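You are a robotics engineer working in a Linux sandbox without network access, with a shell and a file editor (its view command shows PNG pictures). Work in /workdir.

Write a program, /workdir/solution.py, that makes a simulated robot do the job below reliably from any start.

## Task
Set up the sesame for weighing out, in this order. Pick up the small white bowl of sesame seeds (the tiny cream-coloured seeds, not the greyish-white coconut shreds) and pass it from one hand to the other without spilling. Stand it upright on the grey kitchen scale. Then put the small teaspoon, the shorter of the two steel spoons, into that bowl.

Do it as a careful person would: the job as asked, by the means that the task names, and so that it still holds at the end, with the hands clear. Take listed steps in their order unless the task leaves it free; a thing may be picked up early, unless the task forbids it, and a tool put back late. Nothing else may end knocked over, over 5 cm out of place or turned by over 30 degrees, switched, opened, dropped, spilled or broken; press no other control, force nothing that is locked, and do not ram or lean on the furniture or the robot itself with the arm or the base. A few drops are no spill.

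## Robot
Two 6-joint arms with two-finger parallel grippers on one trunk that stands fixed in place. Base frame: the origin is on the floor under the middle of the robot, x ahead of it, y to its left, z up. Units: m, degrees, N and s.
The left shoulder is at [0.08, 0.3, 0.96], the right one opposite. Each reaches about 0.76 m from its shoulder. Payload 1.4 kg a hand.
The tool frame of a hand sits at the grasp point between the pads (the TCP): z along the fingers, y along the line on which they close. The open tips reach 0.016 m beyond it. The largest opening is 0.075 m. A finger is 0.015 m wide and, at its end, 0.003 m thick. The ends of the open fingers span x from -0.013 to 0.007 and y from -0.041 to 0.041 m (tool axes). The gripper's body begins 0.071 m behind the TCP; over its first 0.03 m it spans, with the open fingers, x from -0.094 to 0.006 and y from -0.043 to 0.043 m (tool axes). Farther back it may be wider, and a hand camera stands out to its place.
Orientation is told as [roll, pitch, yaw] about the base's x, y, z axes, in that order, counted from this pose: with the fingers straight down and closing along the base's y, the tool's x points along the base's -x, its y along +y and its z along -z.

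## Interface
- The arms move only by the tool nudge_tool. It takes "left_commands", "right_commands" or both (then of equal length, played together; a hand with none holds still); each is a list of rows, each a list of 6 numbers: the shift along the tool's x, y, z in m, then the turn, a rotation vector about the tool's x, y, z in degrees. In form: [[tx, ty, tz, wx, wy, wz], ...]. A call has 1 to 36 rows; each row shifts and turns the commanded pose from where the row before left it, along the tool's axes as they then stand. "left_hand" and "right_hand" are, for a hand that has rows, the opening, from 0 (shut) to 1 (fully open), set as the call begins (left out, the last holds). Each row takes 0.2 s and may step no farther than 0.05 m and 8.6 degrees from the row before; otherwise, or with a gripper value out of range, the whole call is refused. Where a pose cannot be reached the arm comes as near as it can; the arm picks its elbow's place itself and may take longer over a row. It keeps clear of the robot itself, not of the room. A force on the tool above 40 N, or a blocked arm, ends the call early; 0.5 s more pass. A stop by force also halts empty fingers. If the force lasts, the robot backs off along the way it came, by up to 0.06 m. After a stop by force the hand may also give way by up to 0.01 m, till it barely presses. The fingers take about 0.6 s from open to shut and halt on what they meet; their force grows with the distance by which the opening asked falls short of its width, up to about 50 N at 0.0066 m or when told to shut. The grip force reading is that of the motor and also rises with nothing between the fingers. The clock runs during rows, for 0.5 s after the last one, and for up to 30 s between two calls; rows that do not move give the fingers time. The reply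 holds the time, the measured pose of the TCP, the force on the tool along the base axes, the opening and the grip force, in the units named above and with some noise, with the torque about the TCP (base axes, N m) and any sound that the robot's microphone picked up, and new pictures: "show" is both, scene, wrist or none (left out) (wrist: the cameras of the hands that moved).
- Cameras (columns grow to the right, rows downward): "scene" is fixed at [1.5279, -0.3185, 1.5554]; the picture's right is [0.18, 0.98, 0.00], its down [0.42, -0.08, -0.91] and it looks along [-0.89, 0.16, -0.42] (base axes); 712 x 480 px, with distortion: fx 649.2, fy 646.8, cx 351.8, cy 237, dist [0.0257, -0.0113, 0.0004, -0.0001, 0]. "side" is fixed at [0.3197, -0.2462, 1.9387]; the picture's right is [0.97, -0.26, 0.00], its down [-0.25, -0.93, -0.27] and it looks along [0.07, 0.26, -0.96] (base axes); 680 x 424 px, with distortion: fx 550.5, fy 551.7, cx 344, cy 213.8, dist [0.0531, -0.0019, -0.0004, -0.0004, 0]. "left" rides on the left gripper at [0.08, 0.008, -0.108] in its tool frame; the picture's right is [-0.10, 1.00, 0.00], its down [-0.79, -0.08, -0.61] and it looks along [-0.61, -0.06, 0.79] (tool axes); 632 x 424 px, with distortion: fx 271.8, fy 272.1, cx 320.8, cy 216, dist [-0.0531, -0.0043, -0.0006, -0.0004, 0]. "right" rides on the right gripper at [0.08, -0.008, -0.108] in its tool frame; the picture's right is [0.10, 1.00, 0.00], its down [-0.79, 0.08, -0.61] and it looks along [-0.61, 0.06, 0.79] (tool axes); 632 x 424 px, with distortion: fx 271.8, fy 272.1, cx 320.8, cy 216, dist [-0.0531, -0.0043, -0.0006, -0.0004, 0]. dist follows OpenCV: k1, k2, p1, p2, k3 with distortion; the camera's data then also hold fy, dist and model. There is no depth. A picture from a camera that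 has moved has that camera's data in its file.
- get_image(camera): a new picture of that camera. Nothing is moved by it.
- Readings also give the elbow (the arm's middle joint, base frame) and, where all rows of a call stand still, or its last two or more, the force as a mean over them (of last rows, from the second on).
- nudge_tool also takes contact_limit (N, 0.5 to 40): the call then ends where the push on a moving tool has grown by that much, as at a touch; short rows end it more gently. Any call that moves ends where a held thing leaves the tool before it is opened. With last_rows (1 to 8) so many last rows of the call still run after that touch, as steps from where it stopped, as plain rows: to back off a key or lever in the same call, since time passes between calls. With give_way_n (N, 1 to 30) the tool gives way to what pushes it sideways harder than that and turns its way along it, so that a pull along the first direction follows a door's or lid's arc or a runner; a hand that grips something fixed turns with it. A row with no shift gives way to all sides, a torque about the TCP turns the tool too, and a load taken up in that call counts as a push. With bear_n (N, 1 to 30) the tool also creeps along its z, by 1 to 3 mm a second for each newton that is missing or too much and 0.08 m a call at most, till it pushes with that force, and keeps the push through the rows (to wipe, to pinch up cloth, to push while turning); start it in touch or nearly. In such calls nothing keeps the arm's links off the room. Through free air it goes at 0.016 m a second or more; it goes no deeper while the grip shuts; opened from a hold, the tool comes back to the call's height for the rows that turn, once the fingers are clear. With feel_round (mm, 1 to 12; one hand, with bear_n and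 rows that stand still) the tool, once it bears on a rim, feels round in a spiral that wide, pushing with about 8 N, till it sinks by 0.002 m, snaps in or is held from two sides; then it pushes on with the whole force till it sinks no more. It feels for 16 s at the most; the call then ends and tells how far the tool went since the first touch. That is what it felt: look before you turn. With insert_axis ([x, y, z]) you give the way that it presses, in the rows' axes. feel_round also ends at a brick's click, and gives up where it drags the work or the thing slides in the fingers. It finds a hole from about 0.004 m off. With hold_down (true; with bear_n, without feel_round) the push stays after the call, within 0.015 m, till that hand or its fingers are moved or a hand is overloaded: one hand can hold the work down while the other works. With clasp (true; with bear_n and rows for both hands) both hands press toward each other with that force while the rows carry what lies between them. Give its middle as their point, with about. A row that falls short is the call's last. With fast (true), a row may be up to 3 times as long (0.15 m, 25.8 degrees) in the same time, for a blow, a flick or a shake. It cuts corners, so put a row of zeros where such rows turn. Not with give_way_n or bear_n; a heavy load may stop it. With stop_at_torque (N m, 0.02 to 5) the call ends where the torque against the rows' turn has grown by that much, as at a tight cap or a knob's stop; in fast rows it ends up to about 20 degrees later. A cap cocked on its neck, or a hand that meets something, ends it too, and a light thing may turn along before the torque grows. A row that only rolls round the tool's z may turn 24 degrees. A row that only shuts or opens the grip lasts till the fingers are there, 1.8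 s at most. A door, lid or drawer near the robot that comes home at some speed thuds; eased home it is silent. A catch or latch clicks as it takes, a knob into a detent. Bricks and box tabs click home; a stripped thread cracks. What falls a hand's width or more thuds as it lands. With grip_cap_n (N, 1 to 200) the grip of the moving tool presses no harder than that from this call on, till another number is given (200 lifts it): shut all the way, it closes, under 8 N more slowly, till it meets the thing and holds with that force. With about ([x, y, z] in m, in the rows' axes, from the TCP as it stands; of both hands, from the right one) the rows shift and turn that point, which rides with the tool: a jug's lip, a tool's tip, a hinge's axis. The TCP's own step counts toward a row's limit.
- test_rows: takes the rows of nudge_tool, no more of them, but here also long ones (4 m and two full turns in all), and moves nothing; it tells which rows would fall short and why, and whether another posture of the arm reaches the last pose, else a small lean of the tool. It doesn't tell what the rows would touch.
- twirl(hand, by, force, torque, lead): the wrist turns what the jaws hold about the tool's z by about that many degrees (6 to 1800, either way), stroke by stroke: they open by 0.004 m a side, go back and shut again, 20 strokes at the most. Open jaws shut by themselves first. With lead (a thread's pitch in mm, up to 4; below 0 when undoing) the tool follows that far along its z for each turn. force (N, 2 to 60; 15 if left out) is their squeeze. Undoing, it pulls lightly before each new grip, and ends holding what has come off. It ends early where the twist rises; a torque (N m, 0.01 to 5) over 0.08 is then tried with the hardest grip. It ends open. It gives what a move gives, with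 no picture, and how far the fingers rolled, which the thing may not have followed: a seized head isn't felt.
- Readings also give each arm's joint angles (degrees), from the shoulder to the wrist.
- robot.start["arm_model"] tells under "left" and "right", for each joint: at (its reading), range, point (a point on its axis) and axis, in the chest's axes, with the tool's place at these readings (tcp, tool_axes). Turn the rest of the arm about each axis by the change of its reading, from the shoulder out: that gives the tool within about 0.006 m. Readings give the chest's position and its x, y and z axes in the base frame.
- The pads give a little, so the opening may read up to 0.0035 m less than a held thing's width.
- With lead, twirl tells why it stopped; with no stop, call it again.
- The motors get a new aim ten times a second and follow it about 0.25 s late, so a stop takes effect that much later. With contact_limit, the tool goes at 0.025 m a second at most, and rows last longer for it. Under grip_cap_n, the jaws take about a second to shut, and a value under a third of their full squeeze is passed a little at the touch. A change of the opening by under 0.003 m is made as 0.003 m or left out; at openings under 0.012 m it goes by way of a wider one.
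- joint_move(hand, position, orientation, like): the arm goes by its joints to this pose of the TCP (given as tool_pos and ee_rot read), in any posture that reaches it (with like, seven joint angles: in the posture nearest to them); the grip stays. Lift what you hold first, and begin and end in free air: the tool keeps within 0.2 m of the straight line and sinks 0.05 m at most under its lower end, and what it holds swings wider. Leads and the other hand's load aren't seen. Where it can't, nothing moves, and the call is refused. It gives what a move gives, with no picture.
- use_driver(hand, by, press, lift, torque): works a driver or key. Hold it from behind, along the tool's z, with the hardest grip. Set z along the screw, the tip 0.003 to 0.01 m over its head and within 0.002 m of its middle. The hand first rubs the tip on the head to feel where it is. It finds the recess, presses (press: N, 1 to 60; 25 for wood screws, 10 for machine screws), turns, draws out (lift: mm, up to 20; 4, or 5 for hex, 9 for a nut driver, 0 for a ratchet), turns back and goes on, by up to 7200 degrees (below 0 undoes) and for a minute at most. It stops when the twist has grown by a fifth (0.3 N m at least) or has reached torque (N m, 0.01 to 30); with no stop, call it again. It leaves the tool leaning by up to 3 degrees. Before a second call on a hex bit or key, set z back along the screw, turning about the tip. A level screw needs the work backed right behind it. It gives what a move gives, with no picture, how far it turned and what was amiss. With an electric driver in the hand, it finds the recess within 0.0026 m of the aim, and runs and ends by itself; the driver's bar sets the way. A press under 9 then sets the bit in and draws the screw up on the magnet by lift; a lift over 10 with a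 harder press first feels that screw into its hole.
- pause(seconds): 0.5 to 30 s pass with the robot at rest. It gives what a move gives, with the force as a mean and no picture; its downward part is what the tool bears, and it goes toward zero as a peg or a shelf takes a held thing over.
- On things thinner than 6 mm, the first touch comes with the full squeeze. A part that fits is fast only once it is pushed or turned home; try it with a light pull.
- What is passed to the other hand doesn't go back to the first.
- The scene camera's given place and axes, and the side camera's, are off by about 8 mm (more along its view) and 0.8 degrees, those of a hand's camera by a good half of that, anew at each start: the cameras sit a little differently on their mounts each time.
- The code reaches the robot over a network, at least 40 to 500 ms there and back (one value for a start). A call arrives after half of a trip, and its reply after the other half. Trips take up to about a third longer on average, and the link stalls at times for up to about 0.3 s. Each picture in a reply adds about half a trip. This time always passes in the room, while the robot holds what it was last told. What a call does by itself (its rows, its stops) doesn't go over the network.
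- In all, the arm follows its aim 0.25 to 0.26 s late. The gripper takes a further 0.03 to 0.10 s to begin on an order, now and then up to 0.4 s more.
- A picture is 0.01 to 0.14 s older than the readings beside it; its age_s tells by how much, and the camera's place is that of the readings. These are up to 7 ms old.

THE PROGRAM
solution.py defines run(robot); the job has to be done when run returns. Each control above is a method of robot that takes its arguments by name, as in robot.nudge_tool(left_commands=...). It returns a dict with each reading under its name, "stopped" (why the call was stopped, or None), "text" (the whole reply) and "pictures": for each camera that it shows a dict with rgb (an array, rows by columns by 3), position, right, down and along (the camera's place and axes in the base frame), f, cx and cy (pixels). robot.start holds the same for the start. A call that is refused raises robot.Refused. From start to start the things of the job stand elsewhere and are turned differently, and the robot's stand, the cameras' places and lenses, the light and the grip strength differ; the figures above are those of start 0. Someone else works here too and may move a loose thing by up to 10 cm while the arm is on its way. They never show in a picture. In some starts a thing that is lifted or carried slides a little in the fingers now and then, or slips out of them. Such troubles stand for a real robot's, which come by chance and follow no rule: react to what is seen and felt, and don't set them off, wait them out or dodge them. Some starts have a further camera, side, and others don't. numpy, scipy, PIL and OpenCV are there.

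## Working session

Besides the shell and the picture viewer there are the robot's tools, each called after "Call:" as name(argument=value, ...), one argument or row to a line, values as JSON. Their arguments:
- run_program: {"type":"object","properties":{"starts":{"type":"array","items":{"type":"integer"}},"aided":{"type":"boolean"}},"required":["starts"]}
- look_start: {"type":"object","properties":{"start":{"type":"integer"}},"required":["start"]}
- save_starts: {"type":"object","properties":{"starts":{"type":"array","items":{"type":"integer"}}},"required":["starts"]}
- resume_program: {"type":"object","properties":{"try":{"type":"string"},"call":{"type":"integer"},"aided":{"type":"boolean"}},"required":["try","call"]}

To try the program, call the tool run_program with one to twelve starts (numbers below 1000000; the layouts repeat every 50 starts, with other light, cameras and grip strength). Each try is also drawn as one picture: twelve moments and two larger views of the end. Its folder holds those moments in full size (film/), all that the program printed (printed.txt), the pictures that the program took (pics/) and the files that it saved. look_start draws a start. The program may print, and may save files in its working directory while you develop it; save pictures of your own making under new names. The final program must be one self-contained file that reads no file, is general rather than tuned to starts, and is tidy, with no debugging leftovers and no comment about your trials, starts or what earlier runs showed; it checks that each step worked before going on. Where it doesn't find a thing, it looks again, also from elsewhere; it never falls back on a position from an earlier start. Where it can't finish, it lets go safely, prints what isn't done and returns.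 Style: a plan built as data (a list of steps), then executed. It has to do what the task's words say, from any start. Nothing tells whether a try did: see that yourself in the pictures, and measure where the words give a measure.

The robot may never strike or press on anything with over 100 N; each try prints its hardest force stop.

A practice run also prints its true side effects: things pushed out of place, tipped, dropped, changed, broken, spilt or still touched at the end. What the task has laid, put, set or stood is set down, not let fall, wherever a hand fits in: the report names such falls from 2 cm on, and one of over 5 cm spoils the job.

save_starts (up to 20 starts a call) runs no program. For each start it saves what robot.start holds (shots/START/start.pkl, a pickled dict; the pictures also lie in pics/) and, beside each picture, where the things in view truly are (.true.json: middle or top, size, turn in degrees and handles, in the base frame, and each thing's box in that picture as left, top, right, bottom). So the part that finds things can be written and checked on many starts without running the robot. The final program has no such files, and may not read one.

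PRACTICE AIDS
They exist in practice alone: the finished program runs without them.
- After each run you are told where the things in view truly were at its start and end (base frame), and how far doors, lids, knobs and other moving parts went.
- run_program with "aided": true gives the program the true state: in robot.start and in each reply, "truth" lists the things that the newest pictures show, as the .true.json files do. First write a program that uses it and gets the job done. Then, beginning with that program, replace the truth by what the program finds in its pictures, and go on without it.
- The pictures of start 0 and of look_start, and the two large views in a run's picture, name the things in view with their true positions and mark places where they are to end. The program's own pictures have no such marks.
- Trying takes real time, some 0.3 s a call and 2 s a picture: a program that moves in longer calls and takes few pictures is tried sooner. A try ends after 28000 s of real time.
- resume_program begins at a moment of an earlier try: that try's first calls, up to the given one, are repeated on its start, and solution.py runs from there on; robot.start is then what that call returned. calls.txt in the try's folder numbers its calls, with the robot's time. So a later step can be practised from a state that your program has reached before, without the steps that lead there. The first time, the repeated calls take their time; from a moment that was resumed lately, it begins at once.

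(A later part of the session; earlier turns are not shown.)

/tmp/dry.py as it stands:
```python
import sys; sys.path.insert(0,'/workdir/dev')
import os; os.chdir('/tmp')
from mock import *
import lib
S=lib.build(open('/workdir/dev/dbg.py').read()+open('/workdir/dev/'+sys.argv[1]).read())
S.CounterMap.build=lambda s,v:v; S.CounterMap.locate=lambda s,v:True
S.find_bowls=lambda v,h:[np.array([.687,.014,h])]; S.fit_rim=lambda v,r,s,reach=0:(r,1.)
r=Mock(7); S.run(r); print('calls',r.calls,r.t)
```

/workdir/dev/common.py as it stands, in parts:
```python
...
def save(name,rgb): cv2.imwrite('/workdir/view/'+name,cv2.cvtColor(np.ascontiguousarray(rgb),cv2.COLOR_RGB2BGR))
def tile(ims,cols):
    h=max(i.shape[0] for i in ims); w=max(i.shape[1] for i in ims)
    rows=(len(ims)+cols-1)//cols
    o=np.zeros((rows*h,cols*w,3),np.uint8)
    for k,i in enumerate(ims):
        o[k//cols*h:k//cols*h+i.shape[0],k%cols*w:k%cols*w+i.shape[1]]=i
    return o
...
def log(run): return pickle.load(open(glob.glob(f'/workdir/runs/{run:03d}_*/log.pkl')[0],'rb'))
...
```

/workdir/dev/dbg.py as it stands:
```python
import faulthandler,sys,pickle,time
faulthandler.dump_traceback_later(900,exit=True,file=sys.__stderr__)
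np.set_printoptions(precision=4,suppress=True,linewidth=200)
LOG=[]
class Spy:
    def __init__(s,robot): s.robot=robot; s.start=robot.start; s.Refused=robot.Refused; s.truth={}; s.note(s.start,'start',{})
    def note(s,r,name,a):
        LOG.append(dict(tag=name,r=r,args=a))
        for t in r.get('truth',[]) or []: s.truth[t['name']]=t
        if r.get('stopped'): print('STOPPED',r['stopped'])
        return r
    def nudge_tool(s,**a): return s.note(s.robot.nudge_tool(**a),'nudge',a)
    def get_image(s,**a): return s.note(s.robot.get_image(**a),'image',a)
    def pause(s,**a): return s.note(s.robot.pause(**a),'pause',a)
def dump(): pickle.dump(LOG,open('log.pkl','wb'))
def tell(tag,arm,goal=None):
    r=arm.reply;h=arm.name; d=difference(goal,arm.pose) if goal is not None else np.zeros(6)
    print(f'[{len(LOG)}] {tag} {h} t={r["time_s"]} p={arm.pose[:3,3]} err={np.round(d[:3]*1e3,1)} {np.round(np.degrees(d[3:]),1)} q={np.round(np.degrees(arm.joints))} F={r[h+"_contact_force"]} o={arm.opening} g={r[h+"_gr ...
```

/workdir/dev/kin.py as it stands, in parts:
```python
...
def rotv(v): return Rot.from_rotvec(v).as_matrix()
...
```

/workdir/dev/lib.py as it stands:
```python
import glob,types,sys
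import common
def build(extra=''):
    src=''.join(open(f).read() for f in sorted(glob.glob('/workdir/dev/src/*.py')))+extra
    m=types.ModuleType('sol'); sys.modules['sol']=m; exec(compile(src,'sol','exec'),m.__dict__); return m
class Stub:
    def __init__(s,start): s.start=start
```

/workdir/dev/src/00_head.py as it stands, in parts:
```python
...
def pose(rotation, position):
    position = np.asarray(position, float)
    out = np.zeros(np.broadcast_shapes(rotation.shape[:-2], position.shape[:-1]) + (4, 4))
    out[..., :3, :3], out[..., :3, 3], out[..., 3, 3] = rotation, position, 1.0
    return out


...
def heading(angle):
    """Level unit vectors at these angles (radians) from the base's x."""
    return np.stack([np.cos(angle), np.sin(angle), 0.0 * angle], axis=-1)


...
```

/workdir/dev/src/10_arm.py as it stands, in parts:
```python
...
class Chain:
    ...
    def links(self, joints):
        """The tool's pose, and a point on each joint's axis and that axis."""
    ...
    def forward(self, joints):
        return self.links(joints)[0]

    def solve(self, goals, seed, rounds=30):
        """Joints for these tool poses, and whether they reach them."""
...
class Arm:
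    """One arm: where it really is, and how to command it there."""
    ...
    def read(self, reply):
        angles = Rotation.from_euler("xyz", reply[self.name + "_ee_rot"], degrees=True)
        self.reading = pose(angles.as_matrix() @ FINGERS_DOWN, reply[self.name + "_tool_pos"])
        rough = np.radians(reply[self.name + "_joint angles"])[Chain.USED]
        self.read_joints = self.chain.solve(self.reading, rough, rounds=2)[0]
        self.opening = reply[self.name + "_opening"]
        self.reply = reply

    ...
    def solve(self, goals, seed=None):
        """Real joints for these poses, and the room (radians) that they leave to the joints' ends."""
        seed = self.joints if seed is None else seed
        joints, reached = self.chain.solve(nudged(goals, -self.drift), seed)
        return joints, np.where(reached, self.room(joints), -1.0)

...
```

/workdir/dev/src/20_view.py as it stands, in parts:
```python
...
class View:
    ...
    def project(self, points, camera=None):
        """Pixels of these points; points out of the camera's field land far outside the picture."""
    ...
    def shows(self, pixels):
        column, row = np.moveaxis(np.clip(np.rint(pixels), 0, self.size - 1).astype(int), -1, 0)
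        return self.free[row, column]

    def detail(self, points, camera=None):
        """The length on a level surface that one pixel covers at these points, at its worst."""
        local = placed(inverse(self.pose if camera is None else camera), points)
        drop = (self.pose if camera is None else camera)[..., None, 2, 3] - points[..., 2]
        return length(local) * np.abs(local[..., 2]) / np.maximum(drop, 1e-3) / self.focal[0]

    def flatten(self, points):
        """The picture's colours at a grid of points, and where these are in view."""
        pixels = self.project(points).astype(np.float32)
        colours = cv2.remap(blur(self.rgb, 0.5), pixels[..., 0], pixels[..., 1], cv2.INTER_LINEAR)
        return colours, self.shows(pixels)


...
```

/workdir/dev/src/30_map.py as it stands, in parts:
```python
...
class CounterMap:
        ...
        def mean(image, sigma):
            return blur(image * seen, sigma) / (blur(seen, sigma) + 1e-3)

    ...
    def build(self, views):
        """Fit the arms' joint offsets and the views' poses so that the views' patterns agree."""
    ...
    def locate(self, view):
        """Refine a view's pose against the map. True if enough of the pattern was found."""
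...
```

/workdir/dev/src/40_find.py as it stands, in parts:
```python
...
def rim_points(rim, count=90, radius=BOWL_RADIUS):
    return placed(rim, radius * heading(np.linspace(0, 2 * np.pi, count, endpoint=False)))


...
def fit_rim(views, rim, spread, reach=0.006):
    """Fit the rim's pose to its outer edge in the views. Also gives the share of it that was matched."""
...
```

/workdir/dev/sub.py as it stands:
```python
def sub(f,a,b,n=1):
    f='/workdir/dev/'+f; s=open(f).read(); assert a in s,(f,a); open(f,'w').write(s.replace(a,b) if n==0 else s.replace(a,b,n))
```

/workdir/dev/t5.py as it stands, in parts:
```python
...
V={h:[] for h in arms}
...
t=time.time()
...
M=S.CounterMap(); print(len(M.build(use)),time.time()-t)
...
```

View /workdir/view/a.png

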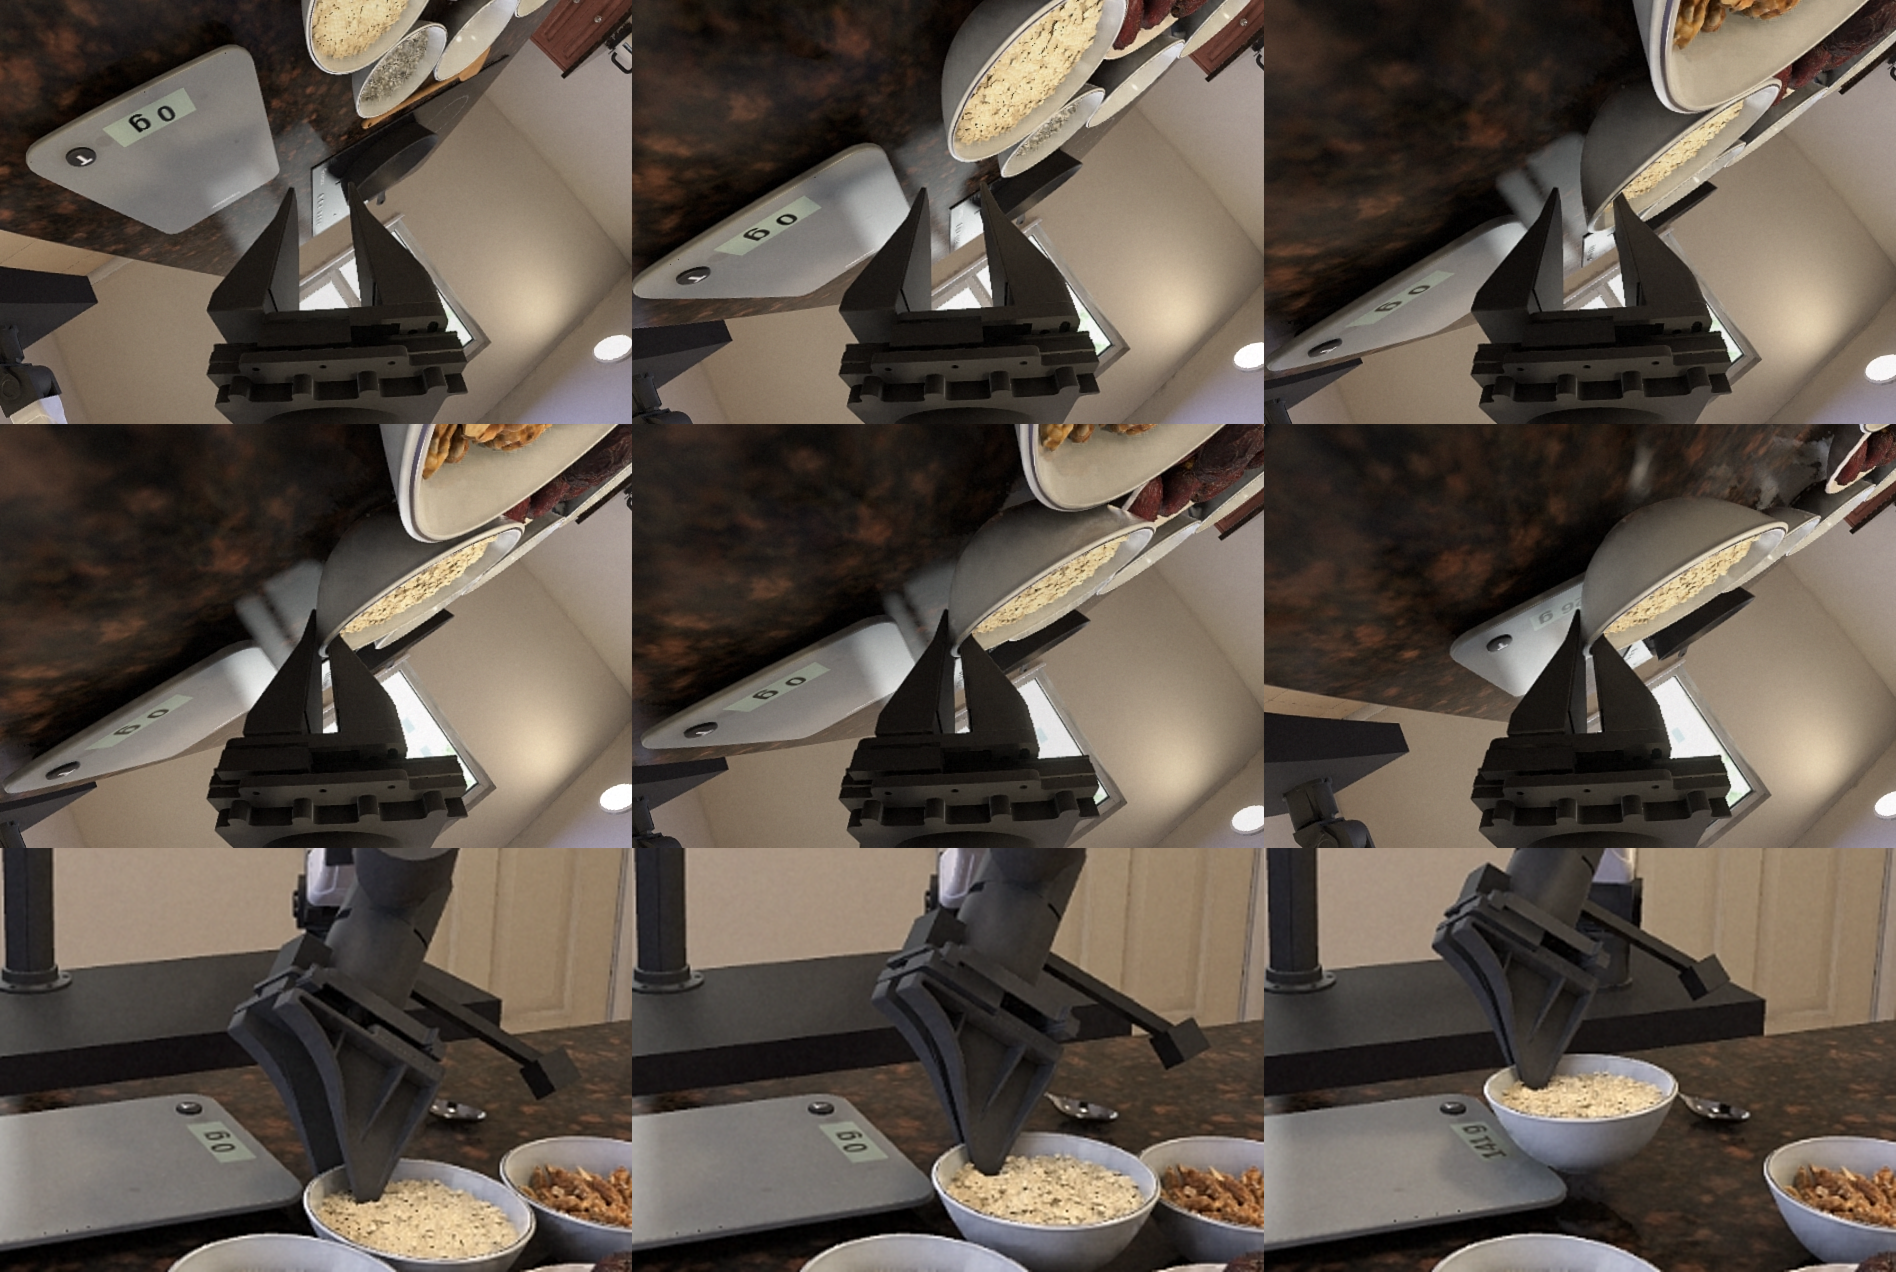

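```bash
cd /workdir/dev; cat > t7.py <<'EOF'
from common import *; import lib,sys
np.set_printoptions(precision=2,suppress=True,linewidth=190)
S=lib.build(); L=log(int(sys.argv[1])); rb=lib.Stub(L[0]['r']); arms={h:S.Arm(rb,h) for h in S.HANDS}
for i,e in enumerate(L):
    if e['tag']!='nudge': continue
    for h,a in arms.items():
        rows=e['args'].get(h+'_commands')
        if rows is None: continue
        q0=a.read_joints
        for x in rows: a.command=a.command@pose(rotv(np.radians(x[3:])),x[:3])
        a.read(e['r']); qc=a.chain.solve(a.command,a.read_joints)[0]
        T,P,A=a.chain.links(a.read_joints); tau=np.cross(T[:3,3]-P,[0,0,-1])[:,None]@A[...,None]
        if h=='left' or i<16: print(i+1,h[0],len(rows),'moved',np.round(np.degrees(a.read_joints-q0),1),'cmd-read',np.degrees(qc-a.read_joints),'arm',tau.ravel()[1:4], e['r'][h+'_opening'])
EOF
python3 t7.py 6
```

```text
2 l 7 moved [  0.   -3.7 -25.3  29.2   0.   -0.1] cmd-read [-0.02 -0.   -0.62  0.32 -0.    0.08] arm [ 0.22  0.21 -0.04] 0.0749
3 l 9 moved [-14.6  -3.8 -17.4  -7.   -0.1   0.2] cmd-read [-0.21 -0.27 -0.63 -0.   -0.3   0.16] arm [0.3  0.3  0.07] 0.0749
4 r 7 moved [  0.   -3.6 -25.3  29.3   0.    0. ] cmd-read [-0.04 -0.13 -0.75  0.48 -0.   -0.04] arm [ 0.23  0.21 -0.04] 0.0749
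5 r 9 moved [-14.7  -3.5 -17.8  -6.4   0.5   0. ] cmd-read [-0.19 -0.78 -0.21 -0.31 -0.1   0.18] arm [0.3  0.3  0.07] 0.0749
6 l 5 moved [14.8  4.3 -7.  -0.1 -1.9  0.2] cmd-read [ 0.01  0.45 -0.62  0.07 -0.39  0.01] arm [0.32 0.3  0.09] 0.0749
8 l 8 moved [25.1  0.1  3.4 -1.8 11.5 44.8] cmd-read [-0.1   0.33 -0.04 -0.09  0.06  0.2 ] arm [0.34 0.32 0.09] 0.0749
10 l 11 moved [ 16.8   9.7  -9.5  -1.8  -4.6 -24.3] cmd-read [ 0.08  0.59 -0.52 -0.29 -0.36 -0.46] arm [0.38 0.31 0.09] 0.0749
12 l 21 moved [-11.5  17.1 -12.3  -0.2  -9.9 -94.9] cmd-read [-0.39  0.53 -0.22 -0.13 -0.43 -0.59] arm [0.47 0.33 0.1 ] 0.0749
14 l 36 moved [-12.2  -0.6   4.1   0.3  -5.3 147.7] cmd-read [-0.1  -0.83  0.66 -0.42 -0.09  0.71] arm [0.45 0.32 0.08] 0.0749
15 l 2 moved [-0.  -0.  -0.   0.2 -0.   1.3] cmd-read [-0.15 -0.83  0.74 -0.63 -0.09  0.45] arm [0.45 0.32 0.08] 0.0749
17 l 14 moved [-33.1 -30.1  20.    3.3   9.5 -74.4] cmd-read [-0.03 -0.73  0.69  0.04  0.44 -0.12] arm [0.3  0.3  0.08] 0.0749
31 l 25 moved [ 43.2  41.8 -32.  -26.4 -17.6 -59.7] cmd-read [ 0.18  0.54 -0.26  0.22 -0.29 -0.5 ] arm [0.58 0.4  0.16] 0.03
36 l 8 moved [-1.8  7.9  1.1 -8.2 -1.4 -1.7] cmd-read [-0.22  0.51  0.19 -0.81 -0.69 -0.51] arm [0.61 0.4  0.16] 0.03
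37 l 2 moved [-0.2  0.2  0.2 -1.1 -0.9 -0.5] cmd-read [-0.2   0.7   0.17 -0.35 -0.37 -0.41] arm [0.61 0.41 0.16] 0.03
38 l 2 moved [-0.1  0.2  0.5 -0.3 -0.1 -0. ] cmd-read [-0.13  0.75 -0.32  0.17 -0.14 -0.41] arm [0.61 0.41 0.16] 0.03
40 l 10 moved [-1.3  5.5 -1.7 -3.  -0.5 -0.9] cmd-read [-0.21  1.05 -1.27  0.32 -0.44 -0.29] arm [0.63 0.41 0.16] 0.03
41 l 2 moved [-0.1  0.8 -2.3  0.8 -0.1 -0.1] cmd-read [-0.13  0.62 -0.11  0.09 -0.4  -0.12] arm [0.63 0.41 0.16] 0.03
42 l 2 moved [ 0.1 -0.1  0.2 -0.   0.   0. ] cmd-read [-0.17  0.48  0.4   0.07 -0.37  0.04] arm [0.63 0.41 0.16] 0.03
43 l 2 moved [-0.2  0.1  0.6  0.1 -0.3 -0.1] cmd-read [-0.02  0.25  0.31 -0.02 -0.02  0.25] arm [0.63 0.41 0.16] 0.03
44 l 2 moved [ 0.  -0.   0.3 -0.2  0.1  0.1] cmd-read [0.05 0.06 0.03 0.07 0.18 0.33] arm [0.63 0.41 0.15] 0.03
45 l 2 moved [ 0.1  0.1 -0.3  0.3  0.2  0.1] cmd-read [ 0.05 -0.19  0.12 -0.12  0.21  0.37] arm [0.63 0.41 0.15] 0.03
49 l 5 moved [ 0.1 -0.1  0.3  0.3  0.3  0.4] cmd-read [-0.02 -0.07 -0.15 -0.39 -0.07 -0.06] arm [0.63 0.4  0.15] 0.0039
51 l 10 moved [ -0.    3.7 -12.2  11.6  -0.1   0.6] cmd-read [ 0.13 -0.91 -0.39 -2.84 -0.08 -0.49] arm [0.62 0.39 0.14] 0.0039
56 l 29 moved [  7.1 -34.6  59.2 -27.    6.6   5.2] cmd-read [ 0.64 -1.81  0.65 -2.07 -1.16 -0.43] arm [0.51 0.4  0.15] 0.0039
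67 l 31 moved [ -6.5  36.  -62.3  28.8  -6.5  -4.8] cmd-read [-0.2  -1.66  1.32 -3.59 -0.16 -0.98] arm [0.62 0.38 0.14] 0.0039
68 l 12 moved [-0.  -3.3 10.  -7.7 -0.1  0.1] cmd-read [-0.17 -0.83 -0.32 -1.7  -0.11 -1.08] arm [0.62 0.39 0.15] 0.0039
69 l 9 moved [-0.  -0.8  2.1 -2.2 -0.1 -0. ] cmd-read [-0.15 -0.7   0.42 -1.72 -0.03 -1.06] arm [0.62 0.4  0.15] 0.0039
70 l 7 moved [ 0.  -0.2  0.5 -0.3 -0.1 -0.1] cmd-read [-0.16 -0.75  1.32 -2.53  0.05 -0.94] arm [0.62 0.4  0.15] 0.0039
71 l 6 moved [ 0.1 -0.4  1.3 -1.6 -0.  -0.4] cmd-read [-0.21 -0.61  1.39 -2.01  0.09 -0.5 ] arm [0.62 0.4  0.15] 0.0039
72 l 4 moved [ 0.  -0.6  1.8 -1.9  0.   0. ] cmd-read [-0.26 -0.15  0.88 -1.2   0.05 -0.53] arm [0.63 0.4  0.15] 0.0039
73 l 3 moved [-0.1 -0.6  1.7 -2.1 -0.   0.1] cmd-read [-0.12  0.28  0.3  -0.18  0.09 -0.6 ] arm [0.63 0.41 0.16] 0.0039
75 l 5 moved [ 0.2  0.2 -0.3  0.1  0.   0. ] cmd-read [-0.27  0.13  0.56 -0.27  0.05 -0.64] arm [0.63 0.41 0.16] 0.025
76 l 12 moved [ 1.2 -6.5  1.5  6.2  0.8  0.4] cmd-read [ 0.25 -1.09 -0.33  0.3   0.49  0.26] arm [0.6  0.4  0.15] 0.025
78 l 26 moved [-42.4 -49.   30.3  34.3  19.8  60.1] cmd-read [-0.05 -0.66  0.28  0.21  0.52  0.38] arm [0.3  0.3  0.07] 0.025
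```

```bash
cd /workdir/dev
cat > t8.py <<'EOF'
exec(open('t5.py').read().split("for h in arms:\n    a=arms")[0])
from scipy.optimize import minimize
VV=V['left']+V['right']
for v in VV: v.pose=v.arm.chain.forward(v.read_joints+v.arm.offsets)@v.arm.eye; M.locate(v)
c=np.array([.5335,.164,.9]); th=np.radians(-6.7); u=S.heading(th); w=S.heading(th+np.pi/2)
s=np.arange(-.085,.085,.0002); t=np.arange(-.025,.025,.0002)
G=c+s[None,:,None]*u+t[:,None,None]*w
good=sorted([v for v in VV if v.shows(v.project(G[125,::50])).all()],key=lambda v:v.detail(c[None])[0])[:12]
ims=[good[k].flatten(G+[0,0,.005])[0].astype(np.uint8) for k in range(4)]
zs=np.arange(-.002,.018,.0005); sw=[]
for z in zs:
    m=np.mean([np.log(v.flatten(G[::2]+[0,0,z])[0][...,2]+20) for v in good],0); m=cv2.GaussianBlur(m,(0,0),sigmaX=8,sigmaY=.5)
    sw.append((np.gradient(m,axis=0)**2).sum(0))
sw=np.array(sw); zb=zs[sw.argmax(0)]; print(np.c_[s,zb][::25].T*1e3)
zf=cv2.GaussianBlur(zb[None],(0,0),25)[0]
m=np.mean([v.flatten(G+zf[None,:,None]*[0,0,1])[0] for v in good],0).astype(np.uint8)
sw=cv2.resize((255*sw/sw.max(0))[::-1].astype(np.uint8),(len(s),100)); ims+=[m,np.dstack([sw]*3)]
for im in ims:
    for k in range(25,850,50): im[::6,k]=(0,255,0) if k!=425 else (255,0,0)
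save('a.png',tile(ims,2))
# bowl: radius and profile
b=np.array([.676,.0275,.9485]); bv=[v for v in VV if v.shows(v.project(S.rim_points(S.pose(np.eye(3),b)))).mean()>.8]
for R in(.056,.057,.0575,.058,.059):
    S.rim_points.__defaults__=(90,R); r,sh=S.fit_rim(bv,S.pose(np.eye(3),b),[.01,.01,.01,.1,.1]); print(R,r[:3,3]*1e3,np.degrees(r[:2,2]),round(sh,3))
EOF
timeout 500 python3 t8.py
```

```text
[-1.4  1.3 -0.2]
[-1.3  1.3  0.6]
0.5524938106536865
10 12.811347484588623
[[-85.  -80.  -75.  -70.  -65.  -60.  -55.  -50.  -45.  -40.  -35.  -30.  -25.  -20.  -15.  -10.   -5.    0.    5.   10.   15.   20.   25.   30.   35.   40.   45.
   50.   55.   60.   65.   70.   75.   80. ]
 [  0.5  17.5  17.5   3.    2.5   1.5   1.5   2.    2.5   3.    4.    5.    6.5   7.5   8.    9.   10.   11.   12.   12.5  13.5  12.5  10.5  10.5  10.5  10.    9.
    9.5  10.   10.   10.    7.5   0.   -2. ]]
0.056 [675.17  27.41 950.1 ] [-2.3  -0.52] 0.889
0.057 [676.09  27.54 949.64] [-1.68 -0.44] 0.931
0.0575 [676.54  27.78 949.41] [-1.34 -0.34] 0.935
0.058 [676.95  27.88 949.21] [-1.   -0.28] 0.948
0.059 [677.59  27.93 949.01] [-0.4  -0.29] 0.935
```

View /workdir/view/a.png

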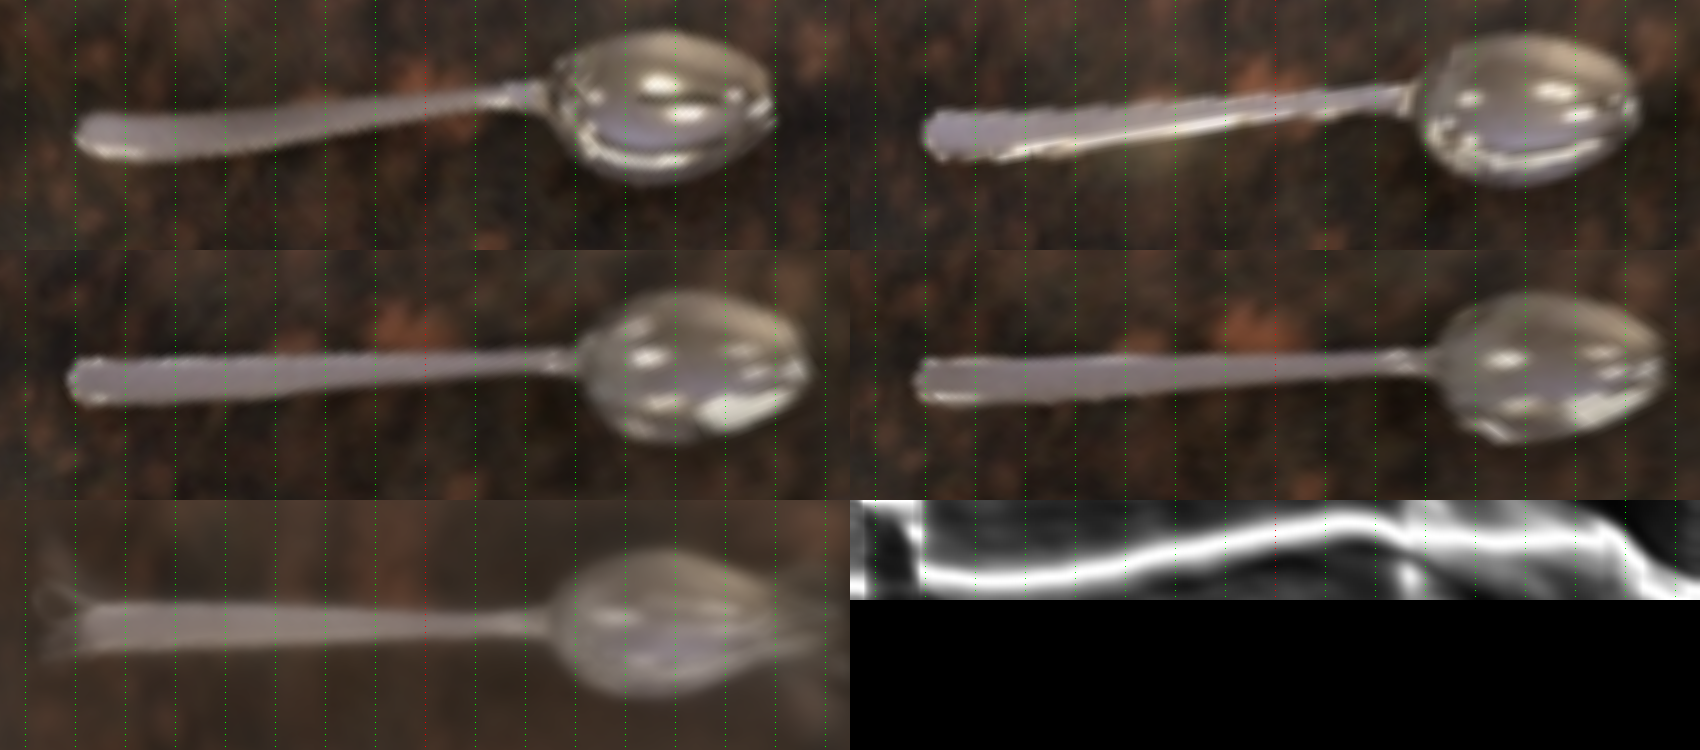

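```bash
cd /workdir && ls dev dev/src && cat dev/mk2.sh && cat dev/src/00_head.py dev/src/10_arm.py
```

```text
dev:
common.py
dbg.py
e1.py
e2.py
harness.py
kin.py
lib.py
mk.sh
mk2.sh
mock.py
reg.py
src
sub.py
t1.py
t2.py
t3.py
t4.py
t5.py
t6.py
t7.py
t8.py

dev/src:
00_head.py
10_arm.py
20_view.py
30_map.py
40_find.py
50_plan.py
#!/bin/bash
cd /workdir/dev; cat src/*.py "$@" > ../solution.py; if grep -nE '^\s*while ' ../solution.py; then echo "WHILE LOOP!"; fi
"""Set up the sesame for weighing: hand the bowl over, stand it on the scale, add the teaspoon.

The arms' own readings are some degrees off, so the hand cameras first map the stone pattern of
the counter. Matching later pictures to that map tells where a hand really is. All lengths are in
metres and all poses are 4 x 4 matrices in the base frame unless stated otherwise.
"""
from dataclasses import dataclass
from itertools import combinations

import cv2
import numpy as np
from scipy.ndimage import map_coordinates
from scipy.optimize import least_squares
from scipy.spatial.transform import Rotation

COUNTER = 0.900          # height of the worktop
BOWL_RADIUS = 0.0570
BOWL_HEIGHT = 0.0485
WALL_LEAN = 30.0         # degrees by which the bowl's wall leans out at the rim
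SCALE_SIZE = (0.17, 0.22)
SCALE_HEIGHT = 0.018
SPOON_LENGTH = 0.14
MAX_OPENING = 0.075
HANDS = {"left": 1, "right": -1}
UP = np.array([0.0, 0.0, 1.0])
FINGERS_DOWN = np.diag([-1.0, 1.0, -1.0])


class Trouble(Exception):
    """A step did not work out."""


# ---------------------------------------------------------------- geometry

def pose(rotation, position):
    position = np.asarray(position, float)
    out = np.zeros(np.broadcast_shapes(rotation.shape[:-2], position.shape[:-1]) + (4, 4))
    out[..., :3, :3], out[..., :3, 3], out[..., 3, 3] = rotation, position, 1.0
    return out


def inverse(frame):
    return np.linalg.inv(frame)


def turn(vector):
    return Rotation.from_rotvec(vector).as_matrix()


def turn_vector(rotation):
    return Rotation.from_matrix(rotation).as_rotvec()


def unit(vector):
    return vector / np.linalg.norm(vector, axis=-1, keepdims=True)


def length(vector):
    return np.linalg.norm(vector, axis=-1)


def heading(angle):
    """Level unit vectors at these angles (radians) from the base's x."""
    return np.stack([np.cos(angle), np.sin(angle), 0.0 * angle], axis=-1)


def placed(frame, points):
    """Points of a frame, or of many frames, in the frame's parent."""
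    return points @ np.swapaxes(frame[..., :3, :3], -1, -2) + frame[..., None, :3, 3]


def shifted(frame, shift):
    return pose(frame[..., :3, :3], frame[..., :3, 3] + shift)


def nudged(frame, change):
    """The frame shifted by change[:3] and turned about its origin by change[3:]."""
    return pose(turn(change[3:]) @ frame[..., :3, :3], frame[..., :3, 3] + change[:3])


def difference(goal, frame):
    """The change that takes frame to goal (see nudged)."""
    spin = turn_vector(goal[..., :3, :3] @ np.swapaxes(frame[..., :3, :3], -1, -2))
    return np.concatenate([goal[..., :3, 3] - frame[..., :3, 3], spin], axis=-1)


def from_axes(axes, position):
    left, _, right = np.linalg.svd(np.array(axes, float).T)
    return pose(left @ right, position)


def combos(*values):
    """All combinations of the given values, one flat array for each."""
    return [grid.ravel() for grid in np.meshgrid(*values, indexing="ij")]


def blur(image, sigma):
    return cv2.GaussianBlur(image.astype(np.float32), (0, 0), sigma)


def sample(image, pixels):
    return map_coordinates(image, [pixels[..., 1], pixels[..., 0]], order=1, mode="nearest")


# ---------------------------------------------------------------- arms

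class Chain:
    """Kinematics of one arm; every method takes many postures at once."""
    USED = [0, 1, 3, 4, 5, 6]

    def __init__(self, model, chest):
        self.zero = np.radians(model["at"])[self.USED]
        self.low, self.high = np.radians(model["range"])[self.USED].T
        self.low[2] = np.radians(22.0)  # the elbow never straightens
        self.points = np.array(model["point"])[self.USED] + chest
        self.axes = unit(np.array(model["axis"])[self.USED])
        self.tool = from_axes(model["tool_axes"], np.array(model["tcp"]) + chest)
        self.skews = [np.cross(np.eye(3), axis) for axis in self.axes]

    def links(self, joints):
        """The tool's pose, and a point on each joint's axis and that axis."""
        frame = np.broadcast_to(np.eye(4), joints.shape[:-1] + (4, 4))
        points, axes = [], []
        for index, (point, axis, skew) in enumerate(zip(self.points, self.axes, self.skews)):
            points.append(frame[..., :3, :3] @ point + frame[..., :3, 3])
            axes.append(frame[..., :3, :3] @ axis)
            angle = (joints[..., index] - self.zero[index])[..., None, None]
            spin = np.eye(3) + np.sin(angle) * skew + (1 - np.cos(angle)) * (skew @ skew)
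            frame = frame @ pose(spin, point - spin @ point)
        return frame @ self.tool, np.stack(points, -2), np.stack(axes, -2)

    def forward(self, joints):
        return self.links(joints)[0]

    def solve(self, goals, seed, rounds=30):
        """Joints for these tool poses, and whether they reach them."""
        joints = np.broadcast_to(seed, goals.shape[:-2] + (6,)).copy()
        weight = np.array([1, 1, 1, 0.2, 0.2, 0.2])
        for _ in range(rounds):
            tool, points, axes = self.links(joints)
            error = difference(goals, tool) * weight
            moves = np.cross(axes, tool[..., None, :3, 3] - points)
            jacobian = np.concatenate([moves, axes], axis=-1) * weight
            normal = jacobian @ np.swapaxes(jacobian, -1, -2) + 1e-4 * np.eye(6)
            step = np.linalg.solve(normal, jacobian @ error[..., None])[..., 0]
            step *= 0.4 / np.maximum(0.4, np.abs(step).max(axis=-1, keepdims=True))
            joints = np.clip(joints + step, self.low, self.high)
        return joints, length(difference(goals, self.forward(joints)) * weight) < 5e-4


class Arm:
    """One arm: where it really is, and how to command it there."""
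    ROW_SHIFT, ROW_TURN, MAX_ROWS = 0.04, np.radians(7.0), 36

    def __init__(self, robot, name):
        self.robot, self.name, self.side = robot, name, HANDS[name]
        self.chain = Chain(robot.start["arm_model"][name], np.array(robot.start["chest position"]))
        self.offsets = np.zeros(6)  # real joint angles less the readings
        self.lead = np.zeros(6)     # how far the command runs ahead of the joints
        self.drift = np.zeros(6)    # what the last located picture added to the pose
        self.eye = None             # the camera in the tool's frame
        self.read(robot.start)
        self.command = self.reading

    def read(self, reply):
        angles = Rotation.from_euler("xyz", reply[self.name + "_ee_rot"], degrees=True)
        self.reading = pose(angles.as_matrix() @ FINGERS_DOWN, reply[self.name + "_tool_pos"])
        rough = np.radians(reply[self.name + "_joint angles"])[Chain.USED]
        self.read_joints = self.chain.solve(self.reading, rough, rounds=2)[0]
        self.opening = reply[self.name + "_opening"]
        self.reply = reply

    @property
    def joints(self):
        return self.read_joints + self.offsets

    @property
    def pose(self):
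        return nudged(self.chain.forward(self.joints), self.drift)

    def solve(self, goals, seed=None):
        """Real joints for these poses, and the room (radians) that they leave to the joints' ends."""
        seed = self.joints if seed is None else seed
        joints, reached = self.chain.solve(nudged(goals, -self.drift), seed)
        return joints, np.where(reached, self.room(joints), -1.0)

    def room(self, joints):
        rooms = [np.minimum(angles - self.chain.low, self.chain.high - angles)
                 for angles in (joints, joints - self.offsets)]
        return np.minimum(*rooms).min(axis=-1)

    def play(self, path, speed=0.2, opening=None, **options):
        """Follow a path of real joint angles, starting and ending gently. True if nothing stopped it."""
        path = np.atleast_2d(path) - self.offsets + self.lead
        first = self.chain.solve(self.command, self.read_joints, rounds=5)[0]
        path = np.clip(np.vstack([first, path]), self.chain.low, self.chain.high - 0.005)
        marks = np.linspace(0, len(path) - 1, 8 * len(path))
        dense = np.stack([np.interp(marks, np.arange(len(path)), joint) for joint in path.T], axis=-1)
        tools = self.chain.forward(dense)
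        steps = difference(tools[1:], tools[:-1])
        share = min(1.0, 0.2 * speed / self.ROW_SHIFT)
        cost = np.max([length(steps[:, :3]) / self.ROW_SHIFT, length(steps[:, 3:]) / self.ROW_TURN,
                       np.abs(np.diff(dense, axis=0)).max(axis=1) / 0.2], axis=0) / share
        progress = np.concatenate([[0.0], np.cumsum(cost + 1e-9)])
        count = int(np.ceil(progress[-1] * np.pi / 2)) + 1
        stops = progress[-1] * (1 - np.cos(np.pi * np.arange(1, count + 1) / count)) / 2
        aims = self.chain.forward(np.stack([np.interp(stops, progress, joint) for joint in dense.T], axis=-1))
        if opening is not None:
            options[self.name + "_hand"] = opening / MAX_OPENING
        return all(self.send(aims[row:row + self.MAX_ROWS], options) for row in range(0, count, self.MAX_ROWS))

    def send(self, aims, options):
        steps = inverse(np.concatenate([self.command[None], aims[:-1]])) @ aims
        rows = np.hstack([steps[:, :3, 3], np.degrees(turn_vector(steps[:, :3, :3]))])
        self.read(self.robot.nudge_tool(**{self.name + "_commands": rows.tolist()}, **options))
        if self.reply["stopped"] or "out of reach" in self.reply["text"]:
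            self.command, self.lead = self.reading, np.zeros(6)
            return False
        self.command = aims[-1]
        return True

    def line(self, *goals):
        """Joints along straight lines from here through the goals."""
        poses, last = [], self.pose
        for goal in goals:
            change = difference(goal, last)
            count = 2 + int(length(change[:3]) / 0.01 + length(change[3:]) / 0.05)
            poses += [nudged(last, change * part) for part in np.linspace(0, 1, count)[1:]]
            last = goal
        path = [self.joints]
        for goal in nudged(np.array(poses), -self.drift):
            joints, reached = self.chain.solve(goal, path[-1], rounds=8)
            if not reached and length(difference(goal, self.chain.forward(joints))[:3]) > 0.003:
                raise Trouble(f"the {self.name} arm cannot reach along its way")
            path.append(joints)
        return np.array(path[1:])

    def glide(self, *goals, speed=0.1, **options):
        if not self.play(self.line(*goals), speed, **options):
            raise Trouble(f"the {self.name} arm was stopped: {self.reply['stopped'] or 'out of reach'}")

    def settle(self, goal, within=0.001):
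        """Lead the command on until the joints, which stick, have brought the tool to the goal."""
        joints = self.solve(goal)[0]
        for _ in range(5):
            error = difference(goal, self.pose)
            if length(error[:3]) < within and length(error[3:]) < 0.015:
                break
            self.lead = np.clip(self.lead + 0.8 * (joints - self.joints), -0.04, 0.04)
            self.play(joints, speed=0.05)

    def grip(self, opening, **options):
        self.send(np.array([self.command] * 5), {self.name + "_hand": opening / MAX_OPENING, **options})

    def snap(self):
        """A new picture from this hand's camera."""
        picture = self.robot.get_image(camera=self.name)["pictures"][self.name]
        return View(picture, self)
```

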